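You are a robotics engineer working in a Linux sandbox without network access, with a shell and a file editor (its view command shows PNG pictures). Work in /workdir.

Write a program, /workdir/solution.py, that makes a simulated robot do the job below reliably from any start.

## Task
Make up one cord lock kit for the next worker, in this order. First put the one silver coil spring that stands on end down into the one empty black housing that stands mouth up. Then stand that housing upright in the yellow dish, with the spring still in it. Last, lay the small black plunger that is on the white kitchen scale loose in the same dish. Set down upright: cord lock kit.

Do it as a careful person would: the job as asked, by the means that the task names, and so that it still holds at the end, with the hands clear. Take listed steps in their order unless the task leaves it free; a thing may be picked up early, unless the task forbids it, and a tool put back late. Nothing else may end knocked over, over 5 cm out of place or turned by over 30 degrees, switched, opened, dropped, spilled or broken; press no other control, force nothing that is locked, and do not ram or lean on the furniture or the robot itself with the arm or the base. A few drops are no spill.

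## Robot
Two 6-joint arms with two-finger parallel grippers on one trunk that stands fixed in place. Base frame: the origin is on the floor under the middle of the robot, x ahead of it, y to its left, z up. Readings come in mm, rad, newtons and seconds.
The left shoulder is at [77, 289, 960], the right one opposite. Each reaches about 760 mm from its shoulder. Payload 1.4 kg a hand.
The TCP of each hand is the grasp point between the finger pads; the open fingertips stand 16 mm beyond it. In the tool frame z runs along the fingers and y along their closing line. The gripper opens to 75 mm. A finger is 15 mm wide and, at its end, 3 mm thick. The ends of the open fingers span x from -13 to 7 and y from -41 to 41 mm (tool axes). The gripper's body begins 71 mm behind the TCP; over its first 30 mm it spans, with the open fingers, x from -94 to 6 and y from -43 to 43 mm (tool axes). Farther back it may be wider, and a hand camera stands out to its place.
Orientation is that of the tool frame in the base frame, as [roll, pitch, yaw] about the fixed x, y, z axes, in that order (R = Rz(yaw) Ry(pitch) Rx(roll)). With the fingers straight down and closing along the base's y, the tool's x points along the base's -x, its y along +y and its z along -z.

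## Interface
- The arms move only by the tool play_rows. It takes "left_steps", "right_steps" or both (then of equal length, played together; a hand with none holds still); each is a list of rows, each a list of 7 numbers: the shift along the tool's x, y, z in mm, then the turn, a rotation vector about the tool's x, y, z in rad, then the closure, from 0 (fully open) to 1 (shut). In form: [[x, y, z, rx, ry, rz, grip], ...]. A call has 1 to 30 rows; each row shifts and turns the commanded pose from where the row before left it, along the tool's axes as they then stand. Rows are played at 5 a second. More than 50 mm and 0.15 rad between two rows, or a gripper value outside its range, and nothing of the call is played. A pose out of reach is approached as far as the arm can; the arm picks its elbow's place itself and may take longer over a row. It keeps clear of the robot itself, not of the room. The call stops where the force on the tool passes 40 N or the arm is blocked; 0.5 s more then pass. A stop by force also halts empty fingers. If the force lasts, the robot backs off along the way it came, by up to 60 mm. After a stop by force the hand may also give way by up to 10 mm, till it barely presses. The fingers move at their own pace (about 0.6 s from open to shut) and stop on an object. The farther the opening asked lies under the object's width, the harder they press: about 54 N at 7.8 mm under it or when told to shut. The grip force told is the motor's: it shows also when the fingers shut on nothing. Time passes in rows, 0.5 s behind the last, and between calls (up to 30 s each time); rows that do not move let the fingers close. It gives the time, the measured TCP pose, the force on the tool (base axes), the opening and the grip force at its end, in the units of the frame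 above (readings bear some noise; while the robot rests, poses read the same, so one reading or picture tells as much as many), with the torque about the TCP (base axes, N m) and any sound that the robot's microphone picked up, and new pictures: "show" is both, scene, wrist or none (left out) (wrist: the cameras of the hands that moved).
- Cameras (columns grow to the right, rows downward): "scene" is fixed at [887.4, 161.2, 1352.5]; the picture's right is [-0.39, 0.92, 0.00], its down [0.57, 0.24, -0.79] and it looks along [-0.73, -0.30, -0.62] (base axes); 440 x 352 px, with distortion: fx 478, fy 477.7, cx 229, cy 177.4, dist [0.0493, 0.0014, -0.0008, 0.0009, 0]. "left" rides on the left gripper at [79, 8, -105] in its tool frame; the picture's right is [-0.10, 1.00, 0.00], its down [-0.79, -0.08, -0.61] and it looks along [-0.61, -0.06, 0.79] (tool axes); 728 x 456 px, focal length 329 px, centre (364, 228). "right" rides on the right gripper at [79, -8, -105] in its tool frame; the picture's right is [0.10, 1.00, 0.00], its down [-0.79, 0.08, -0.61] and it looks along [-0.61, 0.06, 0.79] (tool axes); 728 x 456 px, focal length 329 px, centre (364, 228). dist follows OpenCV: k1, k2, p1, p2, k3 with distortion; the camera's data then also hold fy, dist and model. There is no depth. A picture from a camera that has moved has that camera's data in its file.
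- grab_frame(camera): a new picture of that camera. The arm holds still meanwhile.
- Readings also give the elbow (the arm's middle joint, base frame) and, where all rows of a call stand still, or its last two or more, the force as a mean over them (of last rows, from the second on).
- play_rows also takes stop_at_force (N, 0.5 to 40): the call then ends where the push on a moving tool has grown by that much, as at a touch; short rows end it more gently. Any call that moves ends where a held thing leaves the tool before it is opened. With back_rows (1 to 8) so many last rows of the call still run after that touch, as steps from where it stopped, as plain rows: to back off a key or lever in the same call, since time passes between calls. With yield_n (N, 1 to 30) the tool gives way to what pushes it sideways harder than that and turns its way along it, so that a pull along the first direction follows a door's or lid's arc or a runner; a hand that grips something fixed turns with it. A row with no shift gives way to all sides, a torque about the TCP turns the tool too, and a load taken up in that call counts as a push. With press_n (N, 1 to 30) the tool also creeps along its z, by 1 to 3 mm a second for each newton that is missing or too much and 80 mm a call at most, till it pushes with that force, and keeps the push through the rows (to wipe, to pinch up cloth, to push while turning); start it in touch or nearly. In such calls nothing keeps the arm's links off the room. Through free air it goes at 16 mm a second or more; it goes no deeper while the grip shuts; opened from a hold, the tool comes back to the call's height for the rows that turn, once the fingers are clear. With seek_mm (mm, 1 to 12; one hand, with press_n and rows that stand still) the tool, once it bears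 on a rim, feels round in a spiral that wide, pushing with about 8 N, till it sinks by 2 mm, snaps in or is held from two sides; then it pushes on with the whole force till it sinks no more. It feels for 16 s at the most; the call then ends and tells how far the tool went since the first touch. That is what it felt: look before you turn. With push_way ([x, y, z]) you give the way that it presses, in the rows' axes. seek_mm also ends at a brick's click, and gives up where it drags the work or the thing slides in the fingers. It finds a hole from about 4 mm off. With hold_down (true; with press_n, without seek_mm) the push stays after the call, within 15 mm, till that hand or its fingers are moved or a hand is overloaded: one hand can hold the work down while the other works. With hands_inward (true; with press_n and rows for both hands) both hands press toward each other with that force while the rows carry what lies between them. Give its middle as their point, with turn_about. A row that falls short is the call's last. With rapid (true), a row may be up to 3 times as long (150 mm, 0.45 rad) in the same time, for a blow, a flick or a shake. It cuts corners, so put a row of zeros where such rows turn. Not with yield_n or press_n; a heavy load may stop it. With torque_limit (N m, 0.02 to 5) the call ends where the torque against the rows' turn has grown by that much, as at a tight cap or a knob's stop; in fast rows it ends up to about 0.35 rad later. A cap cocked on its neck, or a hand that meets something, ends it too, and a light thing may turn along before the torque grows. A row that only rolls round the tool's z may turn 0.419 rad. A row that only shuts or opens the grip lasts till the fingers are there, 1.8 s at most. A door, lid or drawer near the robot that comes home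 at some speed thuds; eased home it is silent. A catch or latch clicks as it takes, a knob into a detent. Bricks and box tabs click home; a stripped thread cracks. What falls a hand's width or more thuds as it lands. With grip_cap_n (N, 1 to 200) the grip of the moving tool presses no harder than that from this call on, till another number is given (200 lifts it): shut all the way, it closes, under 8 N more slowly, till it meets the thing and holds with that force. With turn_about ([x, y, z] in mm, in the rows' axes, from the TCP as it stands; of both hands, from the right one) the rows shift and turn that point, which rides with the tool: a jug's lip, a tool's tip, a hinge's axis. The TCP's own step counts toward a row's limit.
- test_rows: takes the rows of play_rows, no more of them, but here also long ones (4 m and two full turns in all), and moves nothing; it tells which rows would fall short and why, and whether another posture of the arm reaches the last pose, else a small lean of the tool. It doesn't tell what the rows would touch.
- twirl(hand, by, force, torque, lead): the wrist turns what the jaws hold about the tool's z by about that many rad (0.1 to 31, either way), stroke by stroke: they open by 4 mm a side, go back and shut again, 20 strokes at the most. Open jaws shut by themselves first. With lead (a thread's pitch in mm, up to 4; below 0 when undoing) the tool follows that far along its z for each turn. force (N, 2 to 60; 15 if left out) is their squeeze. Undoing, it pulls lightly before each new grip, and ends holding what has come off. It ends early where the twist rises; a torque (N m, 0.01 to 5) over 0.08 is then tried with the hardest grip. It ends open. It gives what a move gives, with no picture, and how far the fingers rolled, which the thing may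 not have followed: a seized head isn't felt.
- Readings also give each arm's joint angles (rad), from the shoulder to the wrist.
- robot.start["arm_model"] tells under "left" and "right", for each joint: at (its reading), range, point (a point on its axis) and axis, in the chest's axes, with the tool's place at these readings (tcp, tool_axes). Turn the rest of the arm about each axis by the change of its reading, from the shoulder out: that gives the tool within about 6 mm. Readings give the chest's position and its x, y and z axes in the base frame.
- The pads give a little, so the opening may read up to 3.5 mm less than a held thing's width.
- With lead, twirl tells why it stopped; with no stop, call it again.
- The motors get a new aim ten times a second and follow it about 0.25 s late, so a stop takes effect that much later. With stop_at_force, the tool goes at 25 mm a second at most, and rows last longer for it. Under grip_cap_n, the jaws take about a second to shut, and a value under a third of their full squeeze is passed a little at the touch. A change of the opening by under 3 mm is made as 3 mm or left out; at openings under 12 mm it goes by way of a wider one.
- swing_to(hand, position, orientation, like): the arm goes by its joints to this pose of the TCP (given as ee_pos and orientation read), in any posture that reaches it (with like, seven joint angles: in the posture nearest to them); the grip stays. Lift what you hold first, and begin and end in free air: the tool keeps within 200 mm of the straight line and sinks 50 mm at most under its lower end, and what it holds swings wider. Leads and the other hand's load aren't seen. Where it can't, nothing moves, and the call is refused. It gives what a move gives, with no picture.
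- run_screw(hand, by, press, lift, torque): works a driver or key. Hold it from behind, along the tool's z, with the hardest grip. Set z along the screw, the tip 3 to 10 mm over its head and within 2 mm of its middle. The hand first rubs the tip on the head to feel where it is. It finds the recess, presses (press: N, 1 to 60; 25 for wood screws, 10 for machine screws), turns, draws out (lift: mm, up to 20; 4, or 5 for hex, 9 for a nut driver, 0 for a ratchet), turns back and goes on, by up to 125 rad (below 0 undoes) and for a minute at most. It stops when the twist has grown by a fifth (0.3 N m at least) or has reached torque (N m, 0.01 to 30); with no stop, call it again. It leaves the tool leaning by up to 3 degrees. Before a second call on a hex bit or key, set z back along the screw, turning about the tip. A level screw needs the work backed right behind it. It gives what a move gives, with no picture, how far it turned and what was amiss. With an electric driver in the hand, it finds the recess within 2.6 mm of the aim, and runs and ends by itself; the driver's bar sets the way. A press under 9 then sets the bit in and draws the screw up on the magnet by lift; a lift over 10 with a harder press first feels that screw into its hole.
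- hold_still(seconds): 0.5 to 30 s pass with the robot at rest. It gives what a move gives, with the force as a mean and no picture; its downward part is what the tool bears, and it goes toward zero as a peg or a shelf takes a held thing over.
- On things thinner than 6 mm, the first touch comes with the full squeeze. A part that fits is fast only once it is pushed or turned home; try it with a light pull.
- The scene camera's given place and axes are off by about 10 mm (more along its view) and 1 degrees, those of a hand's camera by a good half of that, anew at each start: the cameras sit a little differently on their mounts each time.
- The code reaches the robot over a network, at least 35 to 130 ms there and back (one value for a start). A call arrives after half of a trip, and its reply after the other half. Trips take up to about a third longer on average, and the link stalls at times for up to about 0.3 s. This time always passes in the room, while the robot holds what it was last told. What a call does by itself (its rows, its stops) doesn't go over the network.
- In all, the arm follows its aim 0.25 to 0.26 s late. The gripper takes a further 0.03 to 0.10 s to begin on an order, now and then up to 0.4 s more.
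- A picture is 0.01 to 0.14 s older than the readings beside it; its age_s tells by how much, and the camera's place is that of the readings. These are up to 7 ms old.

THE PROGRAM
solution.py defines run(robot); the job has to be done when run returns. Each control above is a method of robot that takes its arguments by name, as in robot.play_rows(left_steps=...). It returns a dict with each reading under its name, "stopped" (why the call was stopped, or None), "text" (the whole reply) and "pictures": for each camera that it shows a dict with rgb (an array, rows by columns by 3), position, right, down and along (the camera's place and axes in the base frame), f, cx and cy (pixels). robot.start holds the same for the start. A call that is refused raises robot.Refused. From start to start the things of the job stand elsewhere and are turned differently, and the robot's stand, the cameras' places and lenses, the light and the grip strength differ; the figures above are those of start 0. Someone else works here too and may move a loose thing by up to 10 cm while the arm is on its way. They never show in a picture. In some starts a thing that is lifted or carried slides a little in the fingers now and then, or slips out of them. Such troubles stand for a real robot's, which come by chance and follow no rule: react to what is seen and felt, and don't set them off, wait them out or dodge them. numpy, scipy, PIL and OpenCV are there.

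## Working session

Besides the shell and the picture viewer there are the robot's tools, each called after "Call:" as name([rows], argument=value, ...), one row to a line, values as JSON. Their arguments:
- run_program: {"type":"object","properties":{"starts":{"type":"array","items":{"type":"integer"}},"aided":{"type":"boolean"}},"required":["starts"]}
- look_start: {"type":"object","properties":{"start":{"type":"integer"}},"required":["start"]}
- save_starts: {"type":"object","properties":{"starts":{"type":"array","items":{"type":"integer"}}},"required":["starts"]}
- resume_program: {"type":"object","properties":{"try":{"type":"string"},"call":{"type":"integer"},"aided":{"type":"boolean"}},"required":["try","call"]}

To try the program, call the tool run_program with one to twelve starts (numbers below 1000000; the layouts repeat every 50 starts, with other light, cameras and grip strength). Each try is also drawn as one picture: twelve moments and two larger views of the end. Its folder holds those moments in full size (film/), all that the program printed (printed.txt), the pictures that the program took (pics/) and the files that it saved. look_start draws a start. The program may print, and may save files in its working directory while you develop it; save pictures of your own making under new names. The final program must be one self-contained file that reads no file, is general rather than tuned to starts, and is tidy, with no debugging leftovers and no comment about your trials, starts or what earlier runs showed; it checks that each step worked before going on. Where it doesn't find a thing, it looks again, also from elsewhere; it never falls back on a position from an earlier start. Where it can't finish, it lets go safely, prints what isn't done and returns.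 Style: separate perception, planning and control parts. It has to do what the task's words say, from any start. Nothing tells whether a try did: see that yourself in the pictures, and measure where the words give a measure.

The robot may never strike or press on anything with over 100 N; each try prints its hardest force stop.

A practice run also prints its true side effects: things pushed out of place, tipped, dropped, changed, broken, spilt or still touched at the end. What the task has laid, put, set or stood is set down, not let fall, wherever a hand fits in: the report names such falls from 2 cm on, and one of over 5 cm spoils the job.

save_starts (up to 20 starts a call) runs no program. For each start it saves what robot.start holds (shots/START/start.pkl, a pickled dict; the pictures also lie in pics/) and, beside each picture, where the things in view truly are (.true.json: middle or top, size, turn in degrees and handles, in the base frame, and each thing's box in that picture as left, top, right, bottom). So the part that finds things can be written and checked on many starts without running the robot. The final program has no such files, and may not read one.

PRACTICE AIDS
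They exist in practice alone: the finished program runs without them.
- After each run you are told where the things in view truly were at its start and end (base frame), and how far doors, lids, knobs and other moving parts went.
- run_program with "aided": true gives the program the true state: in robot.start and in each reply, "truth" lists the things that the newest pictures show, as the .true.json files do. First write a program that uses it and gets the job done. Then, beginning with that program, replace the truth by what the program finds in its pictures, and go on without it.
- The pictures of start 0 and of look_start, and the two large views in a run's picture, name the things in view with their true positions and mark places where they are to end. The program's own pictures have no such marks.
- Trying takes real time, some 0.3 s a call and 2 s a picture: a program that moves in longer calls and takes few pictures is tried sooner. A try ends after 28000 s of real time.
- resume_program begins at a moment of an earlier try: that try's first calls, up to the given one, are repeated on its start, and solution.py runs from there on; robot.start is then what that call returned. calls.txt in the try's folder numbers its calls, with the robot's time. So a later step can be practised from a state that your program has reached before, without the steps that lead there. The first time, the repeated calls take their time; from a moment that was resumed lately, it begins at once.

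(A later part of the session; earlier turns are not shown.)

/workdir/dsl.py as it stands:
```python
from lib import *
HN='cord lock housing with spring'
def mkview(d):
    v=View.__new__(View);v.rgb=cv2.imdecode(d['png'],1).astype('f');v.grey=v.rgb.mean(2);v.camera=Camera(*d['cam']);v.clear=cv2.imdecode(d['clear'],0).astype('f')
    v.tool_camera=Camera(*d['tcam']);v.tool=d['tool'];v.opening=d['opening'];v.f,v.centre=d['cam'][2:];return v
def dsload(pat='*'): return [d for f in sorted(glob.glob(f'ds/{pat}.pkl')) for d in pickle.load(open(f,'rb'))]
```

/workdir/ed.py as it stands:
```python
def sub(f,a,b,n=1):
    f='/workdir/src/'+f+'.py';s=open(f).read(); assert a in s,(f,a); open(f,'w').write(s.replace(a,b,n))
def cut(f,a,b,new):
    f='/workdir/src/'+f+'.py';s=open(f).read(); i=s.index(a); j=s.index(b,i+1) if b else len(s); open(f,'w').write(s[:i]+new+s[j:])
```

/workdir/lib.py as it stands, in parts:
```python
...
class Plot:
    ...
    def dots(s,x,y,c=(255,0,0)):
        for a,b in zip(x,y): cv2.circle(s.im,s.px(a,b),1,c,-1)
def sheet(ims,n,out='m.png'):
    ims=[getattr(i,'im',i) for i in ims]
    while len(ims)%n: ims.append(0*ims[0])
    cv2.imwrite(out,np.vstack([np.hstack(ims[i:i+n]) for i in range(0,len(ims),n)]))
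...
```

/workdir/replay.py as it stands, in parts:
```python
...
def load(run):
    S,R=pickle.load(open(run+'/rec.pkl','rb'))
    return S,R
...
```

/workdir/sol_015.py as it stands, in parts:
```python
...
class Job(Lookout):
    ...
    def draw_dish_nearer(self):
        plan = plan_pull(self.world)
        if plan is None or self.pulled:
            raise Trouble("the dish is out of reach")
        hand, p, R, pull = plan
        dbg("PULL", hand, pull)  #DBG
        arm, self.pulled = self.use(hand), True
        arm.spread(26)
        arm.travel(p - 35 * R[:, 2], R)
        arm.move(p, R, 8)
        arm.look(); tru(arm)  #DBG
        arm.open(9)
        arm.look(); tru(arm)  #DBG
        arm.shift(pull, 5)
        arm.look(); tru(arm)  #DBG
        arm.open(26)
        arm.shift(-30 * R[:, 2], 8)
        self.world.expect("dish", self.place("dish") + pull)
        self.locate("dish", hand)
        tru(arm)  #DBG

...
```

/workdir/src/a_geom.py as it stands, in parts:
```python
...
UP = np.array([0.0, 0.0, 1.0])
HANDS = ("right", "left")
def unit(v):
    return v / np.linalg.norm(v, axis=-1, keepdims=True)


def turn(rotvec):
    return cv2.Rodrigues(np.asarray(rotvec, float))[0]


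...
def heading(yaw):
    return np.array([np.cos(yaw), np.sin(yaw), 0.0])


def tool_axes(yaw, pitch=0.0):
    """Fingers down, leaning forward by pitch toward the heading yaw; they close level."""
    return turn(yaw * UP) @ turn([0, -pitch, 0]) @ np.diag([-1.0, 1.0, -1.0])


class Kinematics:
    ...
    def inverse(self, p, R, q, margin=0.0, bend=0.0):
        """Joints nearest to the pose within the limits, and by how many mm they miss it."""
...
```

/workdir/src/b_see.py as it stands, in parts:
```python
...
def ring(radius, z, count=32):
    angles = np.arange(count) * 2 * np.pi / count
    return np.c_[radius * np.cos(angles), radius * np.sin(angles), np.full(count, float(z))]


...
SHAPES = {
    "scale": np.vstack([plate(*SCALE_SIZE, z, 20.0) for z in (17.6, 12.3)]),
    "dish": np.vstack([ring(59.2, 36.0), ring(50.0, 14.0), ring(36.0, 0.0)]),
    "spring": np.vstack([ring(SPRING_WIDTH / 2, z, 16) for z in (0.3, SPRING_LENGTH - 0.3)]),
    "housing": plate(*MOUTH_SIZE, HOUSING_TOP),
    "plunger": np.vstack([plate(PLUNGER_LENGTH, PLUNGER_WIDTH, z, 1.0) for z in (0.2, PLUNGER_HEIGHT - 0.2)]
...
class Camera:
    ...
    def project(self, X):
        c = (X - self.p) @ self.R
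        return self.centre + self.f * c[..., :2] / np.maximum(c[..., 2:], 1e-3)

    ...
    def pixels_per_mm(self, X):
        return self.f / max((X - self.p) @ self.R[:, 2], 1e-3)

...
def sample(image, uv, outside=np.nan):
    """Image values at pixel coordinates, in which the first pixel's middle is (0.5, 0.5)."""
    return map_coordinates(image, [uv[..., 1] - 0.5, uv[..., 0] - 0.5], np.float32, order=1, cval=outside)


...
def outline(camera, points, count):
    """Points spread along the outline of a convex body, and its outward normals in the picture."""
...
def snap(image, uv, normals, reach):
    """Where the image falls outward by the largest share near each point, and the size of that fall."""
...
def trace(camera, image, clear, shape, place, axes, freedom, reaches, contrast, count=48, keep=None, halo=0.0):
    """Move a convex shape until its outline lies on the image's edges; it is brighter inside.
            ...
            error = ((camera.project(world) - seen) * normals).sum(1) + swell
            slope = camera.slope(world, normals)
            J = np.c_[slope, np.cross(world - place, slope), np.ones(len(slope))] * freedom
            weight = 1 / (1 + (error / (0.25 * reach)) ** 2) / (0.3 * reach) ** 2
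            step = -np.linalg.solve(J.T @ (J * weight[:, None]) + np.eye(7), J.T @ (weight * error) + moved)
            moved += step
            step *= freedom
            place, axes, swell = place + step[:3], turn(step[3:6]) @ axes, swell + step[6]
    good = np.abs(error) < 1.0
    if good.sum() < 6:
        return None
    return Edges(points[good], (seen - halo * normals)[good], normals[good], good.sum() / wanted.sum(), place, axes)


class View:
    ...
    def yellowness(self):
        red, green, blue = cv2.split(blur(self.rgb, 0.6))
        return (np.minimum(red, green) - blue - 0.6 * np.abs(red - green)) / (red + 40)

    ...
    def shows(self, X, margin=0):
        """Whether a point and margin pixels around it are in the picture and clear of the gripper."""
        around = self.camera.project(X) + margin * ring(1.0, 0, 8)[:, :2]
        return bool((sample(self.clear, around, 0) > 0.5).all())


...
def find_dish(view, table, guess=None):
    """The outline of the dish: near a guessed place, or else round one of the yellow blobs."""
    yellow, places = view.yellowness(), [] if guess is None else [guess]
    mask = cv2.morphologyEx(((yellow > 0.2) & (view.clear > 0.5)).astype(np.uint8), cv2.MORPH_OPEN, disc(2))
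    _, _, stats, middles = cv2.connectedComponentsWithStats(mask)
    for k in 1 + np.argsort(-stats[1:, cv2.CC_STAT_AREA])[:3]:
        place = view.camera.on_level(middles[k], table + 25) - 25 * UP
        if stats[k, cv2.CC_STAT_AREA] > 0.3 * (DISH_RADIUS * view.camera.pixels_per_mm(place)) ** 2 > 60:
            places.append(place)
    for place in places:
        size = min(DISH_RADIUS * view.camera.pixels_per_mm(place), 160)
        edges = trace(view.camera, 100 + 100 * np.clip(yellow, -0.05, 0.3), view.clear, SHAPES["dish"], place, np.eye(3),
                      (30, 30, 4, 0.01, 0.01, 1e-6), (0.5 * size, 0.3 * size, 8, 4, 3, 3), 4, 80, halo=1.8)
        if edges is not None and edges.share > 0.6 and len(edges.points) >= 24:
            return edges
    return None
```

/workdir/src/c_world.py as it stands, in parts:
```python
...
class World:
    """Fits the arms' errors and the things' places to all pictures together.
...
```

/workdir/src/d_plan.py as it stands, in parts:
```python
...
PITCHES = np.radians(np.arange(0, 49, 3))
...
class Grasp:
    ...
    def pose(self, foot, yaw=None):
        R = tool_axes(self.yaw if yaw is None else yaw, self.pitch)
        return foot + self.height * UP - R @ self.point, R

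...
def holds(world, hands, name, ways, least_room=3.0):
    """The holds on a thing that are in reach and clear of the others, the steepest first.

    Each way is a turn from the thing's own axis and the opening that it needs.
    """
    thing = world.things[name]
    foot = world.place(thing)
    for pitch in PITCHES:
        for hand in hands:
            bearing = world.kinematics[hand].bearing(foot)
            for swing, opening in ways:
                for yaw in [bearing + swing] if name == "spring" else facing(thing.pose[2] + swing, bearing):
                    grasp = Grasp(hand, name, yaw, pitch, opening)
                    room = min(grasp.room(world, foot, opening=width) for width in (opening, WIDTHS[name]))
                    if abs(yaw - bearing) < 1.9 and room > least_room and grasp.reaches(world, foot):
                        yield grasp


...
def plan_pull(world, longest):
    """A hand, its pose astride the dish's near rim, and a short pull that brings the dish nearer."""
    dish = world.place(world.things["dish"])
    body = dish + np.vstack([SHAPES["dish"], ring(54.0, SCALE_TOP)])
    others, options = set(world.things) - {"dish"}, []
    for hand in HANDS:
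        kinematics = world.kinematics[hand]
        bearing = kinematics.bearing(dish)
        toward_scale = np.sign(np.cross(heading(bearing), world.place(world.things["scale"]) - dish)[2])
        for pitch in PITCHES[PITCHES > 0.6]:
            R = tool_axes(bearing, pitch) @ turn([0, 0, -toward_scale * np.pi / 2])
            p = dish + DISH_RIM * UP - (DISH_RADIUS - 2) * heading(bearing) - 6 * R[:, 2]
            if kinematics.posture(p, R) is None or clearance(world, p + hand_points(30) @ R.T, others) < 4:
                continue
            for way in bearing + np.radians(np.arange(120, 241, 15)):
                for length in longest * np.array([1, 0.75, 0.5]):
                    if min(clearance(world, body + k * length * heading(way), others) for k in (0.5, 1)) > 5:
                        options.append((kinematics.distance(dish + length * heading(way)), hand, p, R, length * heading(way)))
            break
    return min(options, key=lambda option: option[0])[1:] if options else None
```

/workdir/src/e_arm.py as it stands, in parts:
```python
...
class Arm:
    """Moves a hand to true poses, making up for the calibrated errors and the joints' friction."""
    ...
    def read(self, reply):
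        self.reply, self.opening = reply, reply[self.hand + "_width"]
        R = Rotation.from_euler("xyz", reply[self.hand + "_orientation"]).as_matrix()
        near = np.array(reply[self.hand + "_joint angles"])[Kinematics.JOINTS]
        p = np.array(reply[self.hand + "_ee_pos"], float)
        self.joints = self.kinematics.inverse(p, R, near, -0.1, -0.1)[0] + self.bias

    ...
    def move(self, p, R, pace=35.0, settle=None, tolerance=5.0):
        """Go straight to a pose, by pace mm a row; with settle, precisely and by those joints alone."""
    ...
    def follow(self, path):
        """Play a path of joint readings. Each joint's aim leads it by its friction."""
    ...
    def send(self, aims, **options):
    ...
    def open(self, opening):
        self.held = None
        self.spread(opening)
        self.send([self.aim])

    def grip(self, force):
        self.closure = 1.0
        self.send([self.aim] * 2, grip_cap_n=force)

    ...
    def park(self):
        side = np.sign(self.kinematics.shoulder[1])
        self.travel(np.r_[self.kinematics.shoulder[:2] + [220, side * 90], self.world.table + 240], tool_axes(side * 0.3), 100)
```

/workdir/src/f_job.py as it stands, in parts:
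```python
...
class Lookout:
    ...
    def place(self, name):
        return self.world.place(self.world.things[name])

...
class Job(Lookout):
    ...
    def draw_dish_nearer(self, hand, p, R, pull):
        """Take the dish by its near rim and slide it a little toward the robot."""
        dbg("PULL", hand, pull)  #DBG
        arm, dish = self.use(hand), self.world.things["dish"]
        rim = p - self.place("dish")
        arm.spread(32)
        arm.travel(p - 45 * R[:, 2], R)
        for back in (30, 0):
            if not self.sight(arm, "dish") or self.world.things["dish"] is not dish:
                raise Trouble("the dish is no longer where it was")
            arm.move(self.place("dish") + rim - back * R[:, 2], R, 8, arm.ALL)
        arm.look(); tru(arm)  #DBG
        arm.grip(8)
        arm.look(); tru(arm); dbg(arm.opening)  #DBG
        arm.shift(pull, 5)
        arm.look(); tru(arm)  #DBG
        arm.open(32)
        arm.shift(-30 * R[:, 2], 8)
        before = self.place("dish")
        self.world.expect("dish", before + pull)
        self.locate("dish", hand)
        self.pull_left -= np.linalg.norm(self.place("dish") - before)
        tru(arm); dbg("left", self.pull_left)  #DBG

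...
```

```bash
cd /workdir && cat > t40.py <<'E'
from dsl import *
ims=[]
for run,calls in(('017_start17',(292,299)),('016_start9',(207,)),('017_start7',(183,)),('017_start12',(72,)),('017_start6',(171,))):
    for d in dsload(run):
        if d['call'] in calls:
            v=mkview(d)
            prev=[(x,find_dish(mkview(x),x['table'])) for x in dsload(run) if 'yellow dish' in x['truth'] and x['truth']['yellow dish']['top']==d['truth']['yellow dish']['top'] and x['call']>90 and not x['held']][:25]
            pl=np.median([e.place for x,e in prev if e is not None],0);pl[2]=d['table']
            y=v.yellowness();im=cv2.cvtColor((255*np.clip(y+.05,0,.35)/.35).astype(np.uint8),8)//2+v.rgb[...,::-1].astype(np.uint8)//2
            for p in v.camera.project(outline(v.camera,pl+SHAPES['dish'],120)[0]): cv2.circle(im,tuple(p.astype(int)),1,(0,0,255),-1)
            ims.append(im[:330,90:640])
sheet(ims,3)
E
rm -f m.png; python t40.py
```

```text
(no output)
```

View /workdir/m.png

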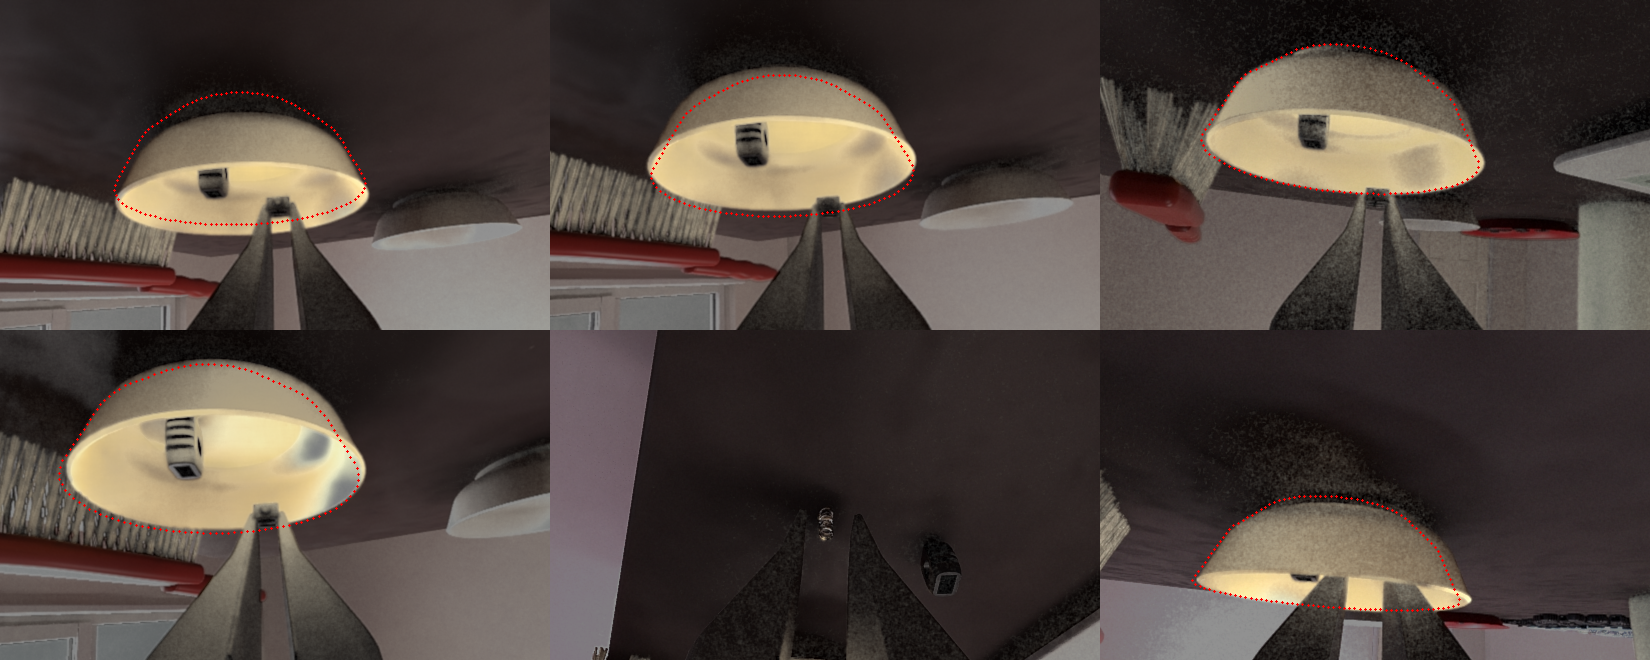

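```bash
cd /workdir && cat > t41.py <<'E'
from dsl import *
V=[]
for d in dsload('01[67]*'):
    if 'yellow dish' not in d['truth'] or d['call']<20 or d['truth']['yellow dish']['top'][2]!=757: continue
    v=mkview(d);c=np.array(d['truth']['yellow dish']['top'])
    w=unit(v.camera.p-c);dist=np.linalg.norm(v.camera.p-c)
    if w[2]>.62 or dist>260 or not v.shows(c+30*UP-35*unit(w*[1,1,0])*-1): continue
    y=v.yellowness()
    if (y>.2).sum()<12000: continue
    V.append((v.camera,100+100*np.clip(y,-.05,.3),v.clear,np.r_[c[:2],d['table']],w[2]))
V=sorted(V,key=lambda x:x[4])[:60:2];print(len(V),[round(x[4],2) for x in V[::5]])
def shape(x): return np.vstack([ring(x[0],36.3,48),ring(x[1],x[2],48),ring(x[3],x[4],48),ring(x[5],0,48)])
P=[]
for cam,im,cl,pl,_ in V:
    e=trace(cam,im,cl,shape([59.2,55,22,50,10,31]),pl,np.eye(3),(30,30,4,.01,.01,1e-6),(70,40,20,8,6,4),4,80,halo=1.8)
    P.append((pl,np.eye(3)) if e is None else (e.place,e.axes))
def score(x):
    s=[]
    for (cam,im,cl,_,_),(pl,ax) in zip(V,P):
        e=trace(cam,im,cl,shape(x),pl,np.eye(3),(30,30,4,.01,.01,1e-6),(8,4,3),4,80,halo=1.8);s.append(0 if e is None else e.share)
    return np.mean(s)
x=np.array([59.2,55,22,50,10,31.]);best=score(x);print(best,score([59.2,55,26,50,14,36]))
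for st in(2,1,1,.5):
    for i in range(1,len(x)):
        for sg in(1,-1):
            while True:
                y=x.copy();y[i]+=sg*st;s=score(y)
                if s>best+1e-3: x,best=y,s
                else: break
    print(x,best)
E
time python t41.py
```

```text
22 [np.float64(0.23), np.float64(0.43), np.float64(0.48), np.float64(0.55), np.float64(0.59)]
0.5647319690351092 0.6682393332218431
[59.2 57.  24.  50.  10.  29. ] 0.5895431847549226
[59.2 57.  24.  50.  11.  29. ] 0.5908788923946793
[59.2 56.  25.  48.  11.  28. ] 0.6310627926344489
[59.2 55.  24.  48.  11.  27.5] 0.6621907972910106
real	0m16.148s
user	0m16.031s
sys	0m0.282s
```

```bash
cd /workdir && cat > t42.py <<'E'
exec(open('t41.py').read().split('def score')[0])
S=np.vstack([ring(59.2,36.3,64),ring(55,24,64),ring(50,14,64),ring(33,0,64)]);pl_=Plot((-2,40),(-4,4),'resid mm vs z',600,300,5,1);ims=[]
for k,((cam,im,cl,_,_),(pl,ax)) in enumerate(zip(V,P)):
    e=trace(cam,im,cl,S,pl,np.eye(3),(30,30,4,.01,.01,1e-6),(12,8,4,3),4,120,halo=1.8)
    if e is None: continue
    W,N=outline(cam,e.place+S@e.axes.T,200);uv=cam.project(W);seen,f=snap(im,uv,N,8);g=(f>4)&(sample(cl,uv,0)>.5)
    r=(((seen-uv)*N).sum(1)-1.8)/cam.pixels_per_mm(e.place);pl_.dots(((W-e.place)@e.axes)[g,2]+np.random.randn(g.sum())*.3,r[g])
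    if k%6==0:
        I=cv2.cvtColor(((im-95)*7).astype(np.uint8),8)
        for p in uv: cv2.circle(I,tuple(p.astype(int)),1,(0,0,255),-1)
        ims.append(I[:300,64:664])
sheet([pl_]+ims[:3],2)
E
rm -f m.png; python t42.py
```

```text
22 [np.float64(0.23), np.float64(0.43), np.float64(0.48), np.float64(0.55), np.float64(0.59)]
```

View /workdir/m.png

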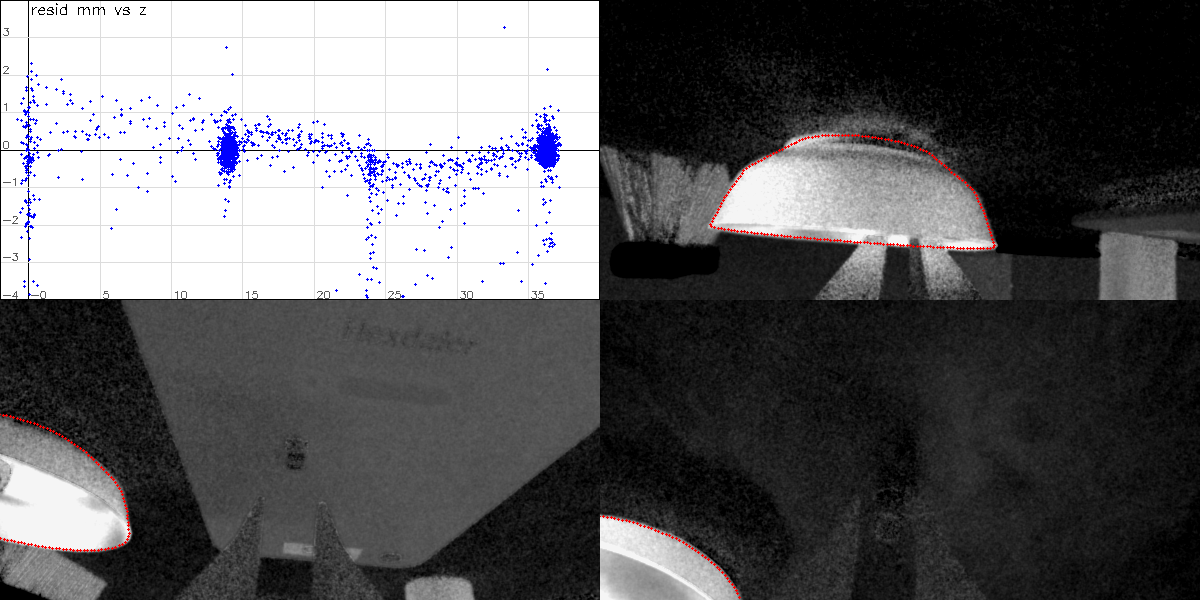

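```bash
cd /workdir && python - <<'E'
from ed import *
sub('b_see','ring(59.2, 36.0), ring(50.0, 14.0), ring(36.0, 0.0)','ring(59.2, 36.3, 48), ring(50.3, 14.0, 48), ring(34.0, 0.0, 48)')
sub('b_see','good = np.abs(error) < 1.0','good = np.abs(error) < max(1.0, reach / 2)')
sub('b_see','''(0.5 * size, 0.3 * size, 8, 4, 3, 3), 4, 80, halo=1.8)
        if edges is not None and edges.share > 0.6 and len(edges.points) >= 24:''','''(0.5 * size, 0.3 * size, 12, 6, 4, 4), 4, 90,
                      lambda points: points[:, 2] > 10, 1.8)
        if edges is not None and edges.share > 0.65 and len(edges.points) >= 27:''')
sub('d_plan','for pitch in PITCHES[PITCHES > 0.6]:','for pitch in PITCHES:')
sub('f_job','        arm.grip(8)\n','        arm.open(9)\n')
E
cat > t43.py <<'E'
from dsl import *
n=ok=0
for d in dsload('01[67]*'):
    if 'yellow dish' not in d['truth'] or d['call']<20: continue
    v=mkview(d);c=np.array(d['truth']['yellow dish']['top'])
    vis=np.mean([v.shows(p) for p in c+ring(59,29,12)])
    if vis<.6: continue
    e=find_dish(v,d['table'],np.r_[c[:2],d['table']]);n+=1;ok+=e is not None
    if e is None or abs(e.place[2]-d['table'])>6: print(d['run'][9:],d['call'],'%.1f'%vis,'none' if e is None else '%.0f'%(e.place[2]-d['table']),end=' | ')
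print(n,ok)
E
python t43.py; cat mkexp.py; cat > e2.py <<'E'
def run(robot):
    W=World(robot.start);rs=np.random.RandomState(1);out=[]
    arms={h:Arm(robot,h,W) for h in HANDS}
    arms['left'].park()
    for h in HANDS:
        a=arms[h];K=a.kinematics;sg=1 if h=='left' else -1
        for dist,pitch in((330,0),(400,0),(460,0),(530,21)):
            b=-sg*.45;p=np.r_[K.shoulder[:2],0]+dist*heading(b)+[0,0,835];R=tool_axes(b,np.radians(pitch))
            a.move(p+20*UP,R);a.move(p,R,4,a.ALL);a.move(p+3*UP,R,4,a.ALL)
            for rep in range(2):
              for m in range(7):
                a.move(p+np.r_[rs.uniform(-2,2,2),0],R,4,a.ALL)
                p0,R0=a.pose();to=p0-(6 if m<6 else 9.5)*UP
                def path(n):
                    return np.array([K.inverse(p0+s*(to-p0),R0,a.joints,0.08,0.2)[0] for s in np.arange(1,n+1)/n])
                sh=a.SHAKE[0]/1.5;keep=lambda aims:np.where(a.IN_PLANE,aims+a.droop,a.aim)
                wave=lambda n,amp:np.outer(amp*np.cos(np.arange(n)*2*np.pi/3),sh)
                if m==0: a.send(keep(path(3)))
                elif m==1: a.follow(list(path(3)))
                elif m in(2,3,4,5):
                    amp,n=((1.,10),(1.,9),(1.5,10),(1.5,9))[m-2];P=path(n);a.send(keep(np.vstack([P+wave(n,amp),P[-1]])))
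                else:
                    P=path(15);a.send(keep(np.vstack([P+wave(15,1.5),P[-1]+a.SHAKE,P[-1]])))
                e=(a.pose()[0]-to)@turn(b*UP);out.append([sg,dist,m,*e])
        a.park()
    np.save('e2.npy',np.array(out))
E
python mkexp.py e2.py
```

```text
3 28 0.9 -12 | 9 103 0.8 none | 9 105 0.8 none | 16 101 0.9 8 | 17 160 0.9 none | 17 162 1.0 none | 5 53 0.8 none | 7 149 0.7 none | 7 151 0.8 none | 7 170 0.8 none | 7 172 0.7 none | 274 265
import sys
src=''.join(open(f'/workdir/src/{f}.py').read() for f in ('a_geom','b_see','b2_things','c_world','d_plan','e_arm','f_job'))
open('solution.py','w').write(src+open(sys.argv[1]).read()+open('dev_tail.py').read())
```

Call:
run_program(starts=[1,16,12,8], aided=true)

```text
start 1: the program ran to its end; ended at 1202 s after 276 calls; force stops 0; side effects: none; picture: runs/018_start1/film.png
truly, at the start (base frame, mm): coil spring middle [468.0, -225.0, 758.0], turned -161.0 degrees; housing pocket top [393.0, -80.0, 752.0], turned -117.0 degrees; cord lock housing with spring middle [393.0, -80.0, 762.0], turned -117.0 degrees; yellow dish top [533.0, -80.0, 757.0], turned 167.0 degrees; cord lock plunger middle [481.0, 70.0, 771.0], turned 90.0 degrees; kitchen scale middle [515.0, 100.0, 759.0], turned 90.0 degrees; yellow parts dish middle [533.0, -80.0, 769.0], turned 167.0 degrees; kitchen scale tare button middle [601.0, 155.0, 769.0], slid to -0.0 (shut 0.0, open 2.0); green drinking bottle middle [715.0, 250.0, 849.0], turned 90.0 degrees
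truly, at the end (base frame, mm): coil spring middle [468.0, -225.0, 758.0], turned -161.0 degrees; housing pocket top [393.0, -80.0, 752.0], turned -117.0 degrees; cord lock housing with spring middle [393.0, -80.0, 762.0], turned -117.0 degrees; yellow dish top [533.0, -80.0, 757.0], turned 167.0 degrees; cord lock plunger middle [481.0, 70.0, 771.0], turned 90.0 degrees; kitchen scale middle [515.0, 100.0, 759.0], turned 90.0 degrees
truly, parts that move: kitchen scale tare button slides from 0 (shut) to 2 (open) mm: -0 at the start, -0 to -0 on the way, -0 at the end

start 16: the program ran to its end; ended at 1213 s after 277 calls; force stops 0; side effects: none; picture: runs/018_start16/film.png
truly, at the start (base frame, mm): coil spring middle [426.0, -119.0, 758.0], turned -59.0 degrees; housing pocket top [559.0, -20.0, 752.0], turned 90.0 degrees; cord lock housing with spring middle [559.0, -20.0, 762.0], turned 90.0 degrees; yellow dish top [702.0, -33.0, 757.0], turned -79.0 degrees; cord lock plunger middle [545.0, 120.0, 771.0], turned 90.0 degrees; kitchen scale middle [579.0, 150.0, 759.0], turned 90.0 degrees; yellow parts dish middle [702.0, -33.0, 769.0], turned -79.0 degrees
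truly, at the end (base frame, mm): coil spring middle [426.0, -119.0, 758.0], turned -59.0 degrees; housing pocket top [559.0, -20.0, 752.0], turned 90.0 degrees; cord lock housing with spring middle [559.0, -20.0, 762.0], turned 90.0 degrees; yellow dish top [702.0, -33.0, 757.0], turned -79.0 degrees; cord lock plunger middle [545.0, 120.0, 771.0], turned 90.0 degrees; cord lock housing middle [615.0, 527.0, 756.0], turned 79.0 degrees; cord lock plunger middle [606.0, 555.0, 753.0], turned 119.0 degrees; cord lock plunger middle [630.0, 509.0, 753.0], turned 169.0 degrees; cord lock housing middle [640.0, 490.0, 756.0], turned 119.0 degrees; kitchen scale middle [579.0, 150.0, 759.0], turned 90.0 degrees; cord lock plunger middle [624.0, 551.0, 759.0], turned -11.0 degrees; cord lock plunger middle [608.0, 576.0, 755.0], turned 146.0 degrees; cord lock plunger middle [624.0, 551.0, 753.0], turned -74.0 degrees
truly, parts that move: kitchen scale tare button slides from 0 (shut) to 2 (open) mm: -0 at the start, -0 to -0 on the way, -0 at the end

start 12: the program ran to its end; ended at 1223 s after 277 calls; force stops 0; side effects: none; picture: runs/018_start12/film.png
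truly, at the start (base frame, mm): coil spring middle [417.0, -170.0, 758.0], turned 151.0 degrees; housing pocket top [412.0, -116.0, 752.0], turned -42.0 degrees; cord lock housing with spring middle [412.0, -116.0, 762.0], turned -42.0 degrees; yellow dish top [549.0, -117.0, 757.0], turned -77.0 degrees; cord lock plunger middle [366.0, 30.0, 771.0], turned 90.0 degrees; kitchen scale middle [400.0, 60.0, 759.0], turned 90.0 degrees; kitchen scale tare button middle [486.0, 115.0, 769.0], slid to -0.0 (shut 0.0, open 2.0); bottle cap middle [600.0, 210.0, 940.0], turned 90.0 degrees; green drinking bottle middle [600.0, 210.0, 849.0], turned 90.0 degrees; yellow parts dish middle [549.0, -117.0, 769.0], turned -77.0 degrees; hand brush middle [700.0, -230.0, 789.0], turned 180.0 degrees
truly, at the end (base frame, mm): coil spring middle [417.0, -170.0, 758.0], turned 151.0 degrees; housing pocket top [412.0, -116.0, 752.0], turned -42.0 degrees; cord lock housing with spring middle [412.0, -116.0, 762.0], turned -42.0 degrees; yellow dish top [549.0, -117.0, 757.0], turned -77.0 degrees; cord lock plunger middle [366.0, 30.0, 771.0], turned 90.0 degrees; bottle cap middle [600.0, 210.0, 940.0], turned 90.0 degrees; green drinking bottle middle [600.0, 210.0, 849.0], turned 90.0 degrees; kitchen scale tare button middle [486.0, 115.0, 769.0], slid to -0.0 (shut 0.0, open 2.0); kitchen scale middle [400.0, 60.0, 759.0], turned 90.0 degrees; cord lock housing middle [615.0, 527.0, 756.0], turned 79.0 degrees; cord lock plunger middle [630.0, 509.0, 753.0], turned 169.0 degrees; cord lock housing middle [640.0, 490.0, 756.0], turned 119.0 degrees; yellow parts dish middle [549.0, -117.0, 769.0], turned -77.0 degrees
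truly, parts that move: kitchen scale tare button slides from 0 (shut) to 2 (open) mm: -0 at the start, -0 to -0 on the way, -0 at the end

start 8: the program ran to its end; ended at 1217 s after 277 calls; force stops 0; side effects: none; picture: runs/018_start8/film.png
truly, at the start (base frame, mm): coil spring middle [344.0, -158.0, 758.0], turned -25.0 degrees; housing pocket top [456.0, -158.0, 752.0], turned -114.0 degrees; cord lock housing with spring middle [456.0, -158.0, 762.0], turned -114.0 degrees; yellow dish top [681.0, -128.0, 757.0], turned 164.0 degrees; cord lock plunger middle [416.0, 11.0, 771.0], turned 90.0 degrees; kitchen scale middle [450.0, 41.0, 759.0], turned 90.0 degrees; kitchen scale tare button middle [536.0, 96.0, 769.0], slid to -0.0 (shut 0.0, open 2.0); bottle cap middle [650.0, 191.0, 940.0], turned 90.0 degrees; green drinking bottle middle [650.0, 191.0, 849.0], turned 90.0 degrees; yellow parts dish middle [681.0, -128.0, 769.0], turned 164.0 degrees; hand brush middle [750.0, -249.0, 789.0], turned 180.0 degrees
truly, at the end (base frame, mm): coil spring middle [344.0, -158.0, 758.0], turned -25.0 degrees; housing pocket top [456.0, -158.0, 752.0], turned -114.0 degrees; cord lock housing with spring middle [456.0, -158.0, 762.0], turned -114.0 degrees; yellow dish top [681.0, -128.0, 757.0], turned 164.0 degrees; cord lock plunger middle [416.0, 11.0, 771.0], turned 90.0 degrees; bottle cap middle [650.0, 191.0, 940.0], turned 90.0 degrees; kitchen scale tare button middle [536.0, 96.0, 769.0], slid to -0.0 (shut 0.0, open 2.0); green drinking bottle middle [650.0, 191.0, 849.0], turned 90.0 degrees; kitchen scale middle [450.0, 41.0, 759.0], turned 90.0 degrees
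truly, parts that move: kitchen scale tare button slides from 0 (shut) to 2 (open) mm: -0 at the start, -0 to -0 on the way, -0 at the end
```

```bash
cd /workdir; python - <<'E'
import numpy as np,glob
np.set_printoptions(suppress=True,precision=1,linewidth=200)
A=np.vstack([np.load(f) for f in glob.glob('runs/018_*/e2.npy')])
for m,n in enumerate('plain follow d1.0a d1.0b d1.5a d1.5b full'.split()):
    a=A[A[:,2]==m];print('%-7s'%n,'along mean/sd/max %.1f %.1f %.1f'%(a[:,3].mean(),a[:,3].std(),abs(a[:,3]).max()),'| across sd %.2f'%a[:,4].std(),'| z %.1f %.1f'%(a[:,5].mean(),a[:,5].std()),'| by dist',' '.join('%+.1f±%.1f'%(a[a[:,1]==d,3].mean(),a[a[:,1]==d,3].std()) for d in(330,400,460,530)))
E
```

```text
plain   along mean/sd/max 1.2 0.9 3.3 | across sd 0.36 | z 3.5 1.4 | by dist +2.2±0.6 +1.3±0.7 +0.6±0.7 +0.8±0.7
follow  along mean/sd/max -0.2 0.9 2.3 | across sd 0.32 | z 0.1 1.7 | by dist -0.3±0.8 +0.2±0.6 -0.7±1.1 +0.2±0.8
d1.0a   along mean/sd/max 0.4 0.8 2.3 | across sd 0.41 | z 1.6 1.6 | by dist +0.6±0.7 +0.7±0.8 +0.1±0.8 +0.3±0.9
d1.0b   along mean/sd/max 0.4 1.1 2.6 | across sd 0.48 | z 1.3 2.0 | by dist +0.3±0.9 +1.1±1.1 -0.1±1.3 +0.2±1.0
d1.5a   along mean/sd/max 0.9 0.8 3.0 | across sd 0.42 | z 1.0 1.7 | by dist +0.9±0.6 +1.2±0.6 +0.8±1.1 +0.8±0.8
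d1.5b   along mean/sd/max -0.6 0.9 2.8 | across sd 0.37 | z -0.1 1.6 | by dist -0.6±0.9 -0.6±0.8 -0.6±0.9 -0.6±1.1
full    along mean/sd/max -0.2 0.8 3.2 | across sd 0.43 | z -0.4 1.5 | by dist -0.3±0.7 -0.1±0.9 -0.1±1.1 -0.3±0.6
```

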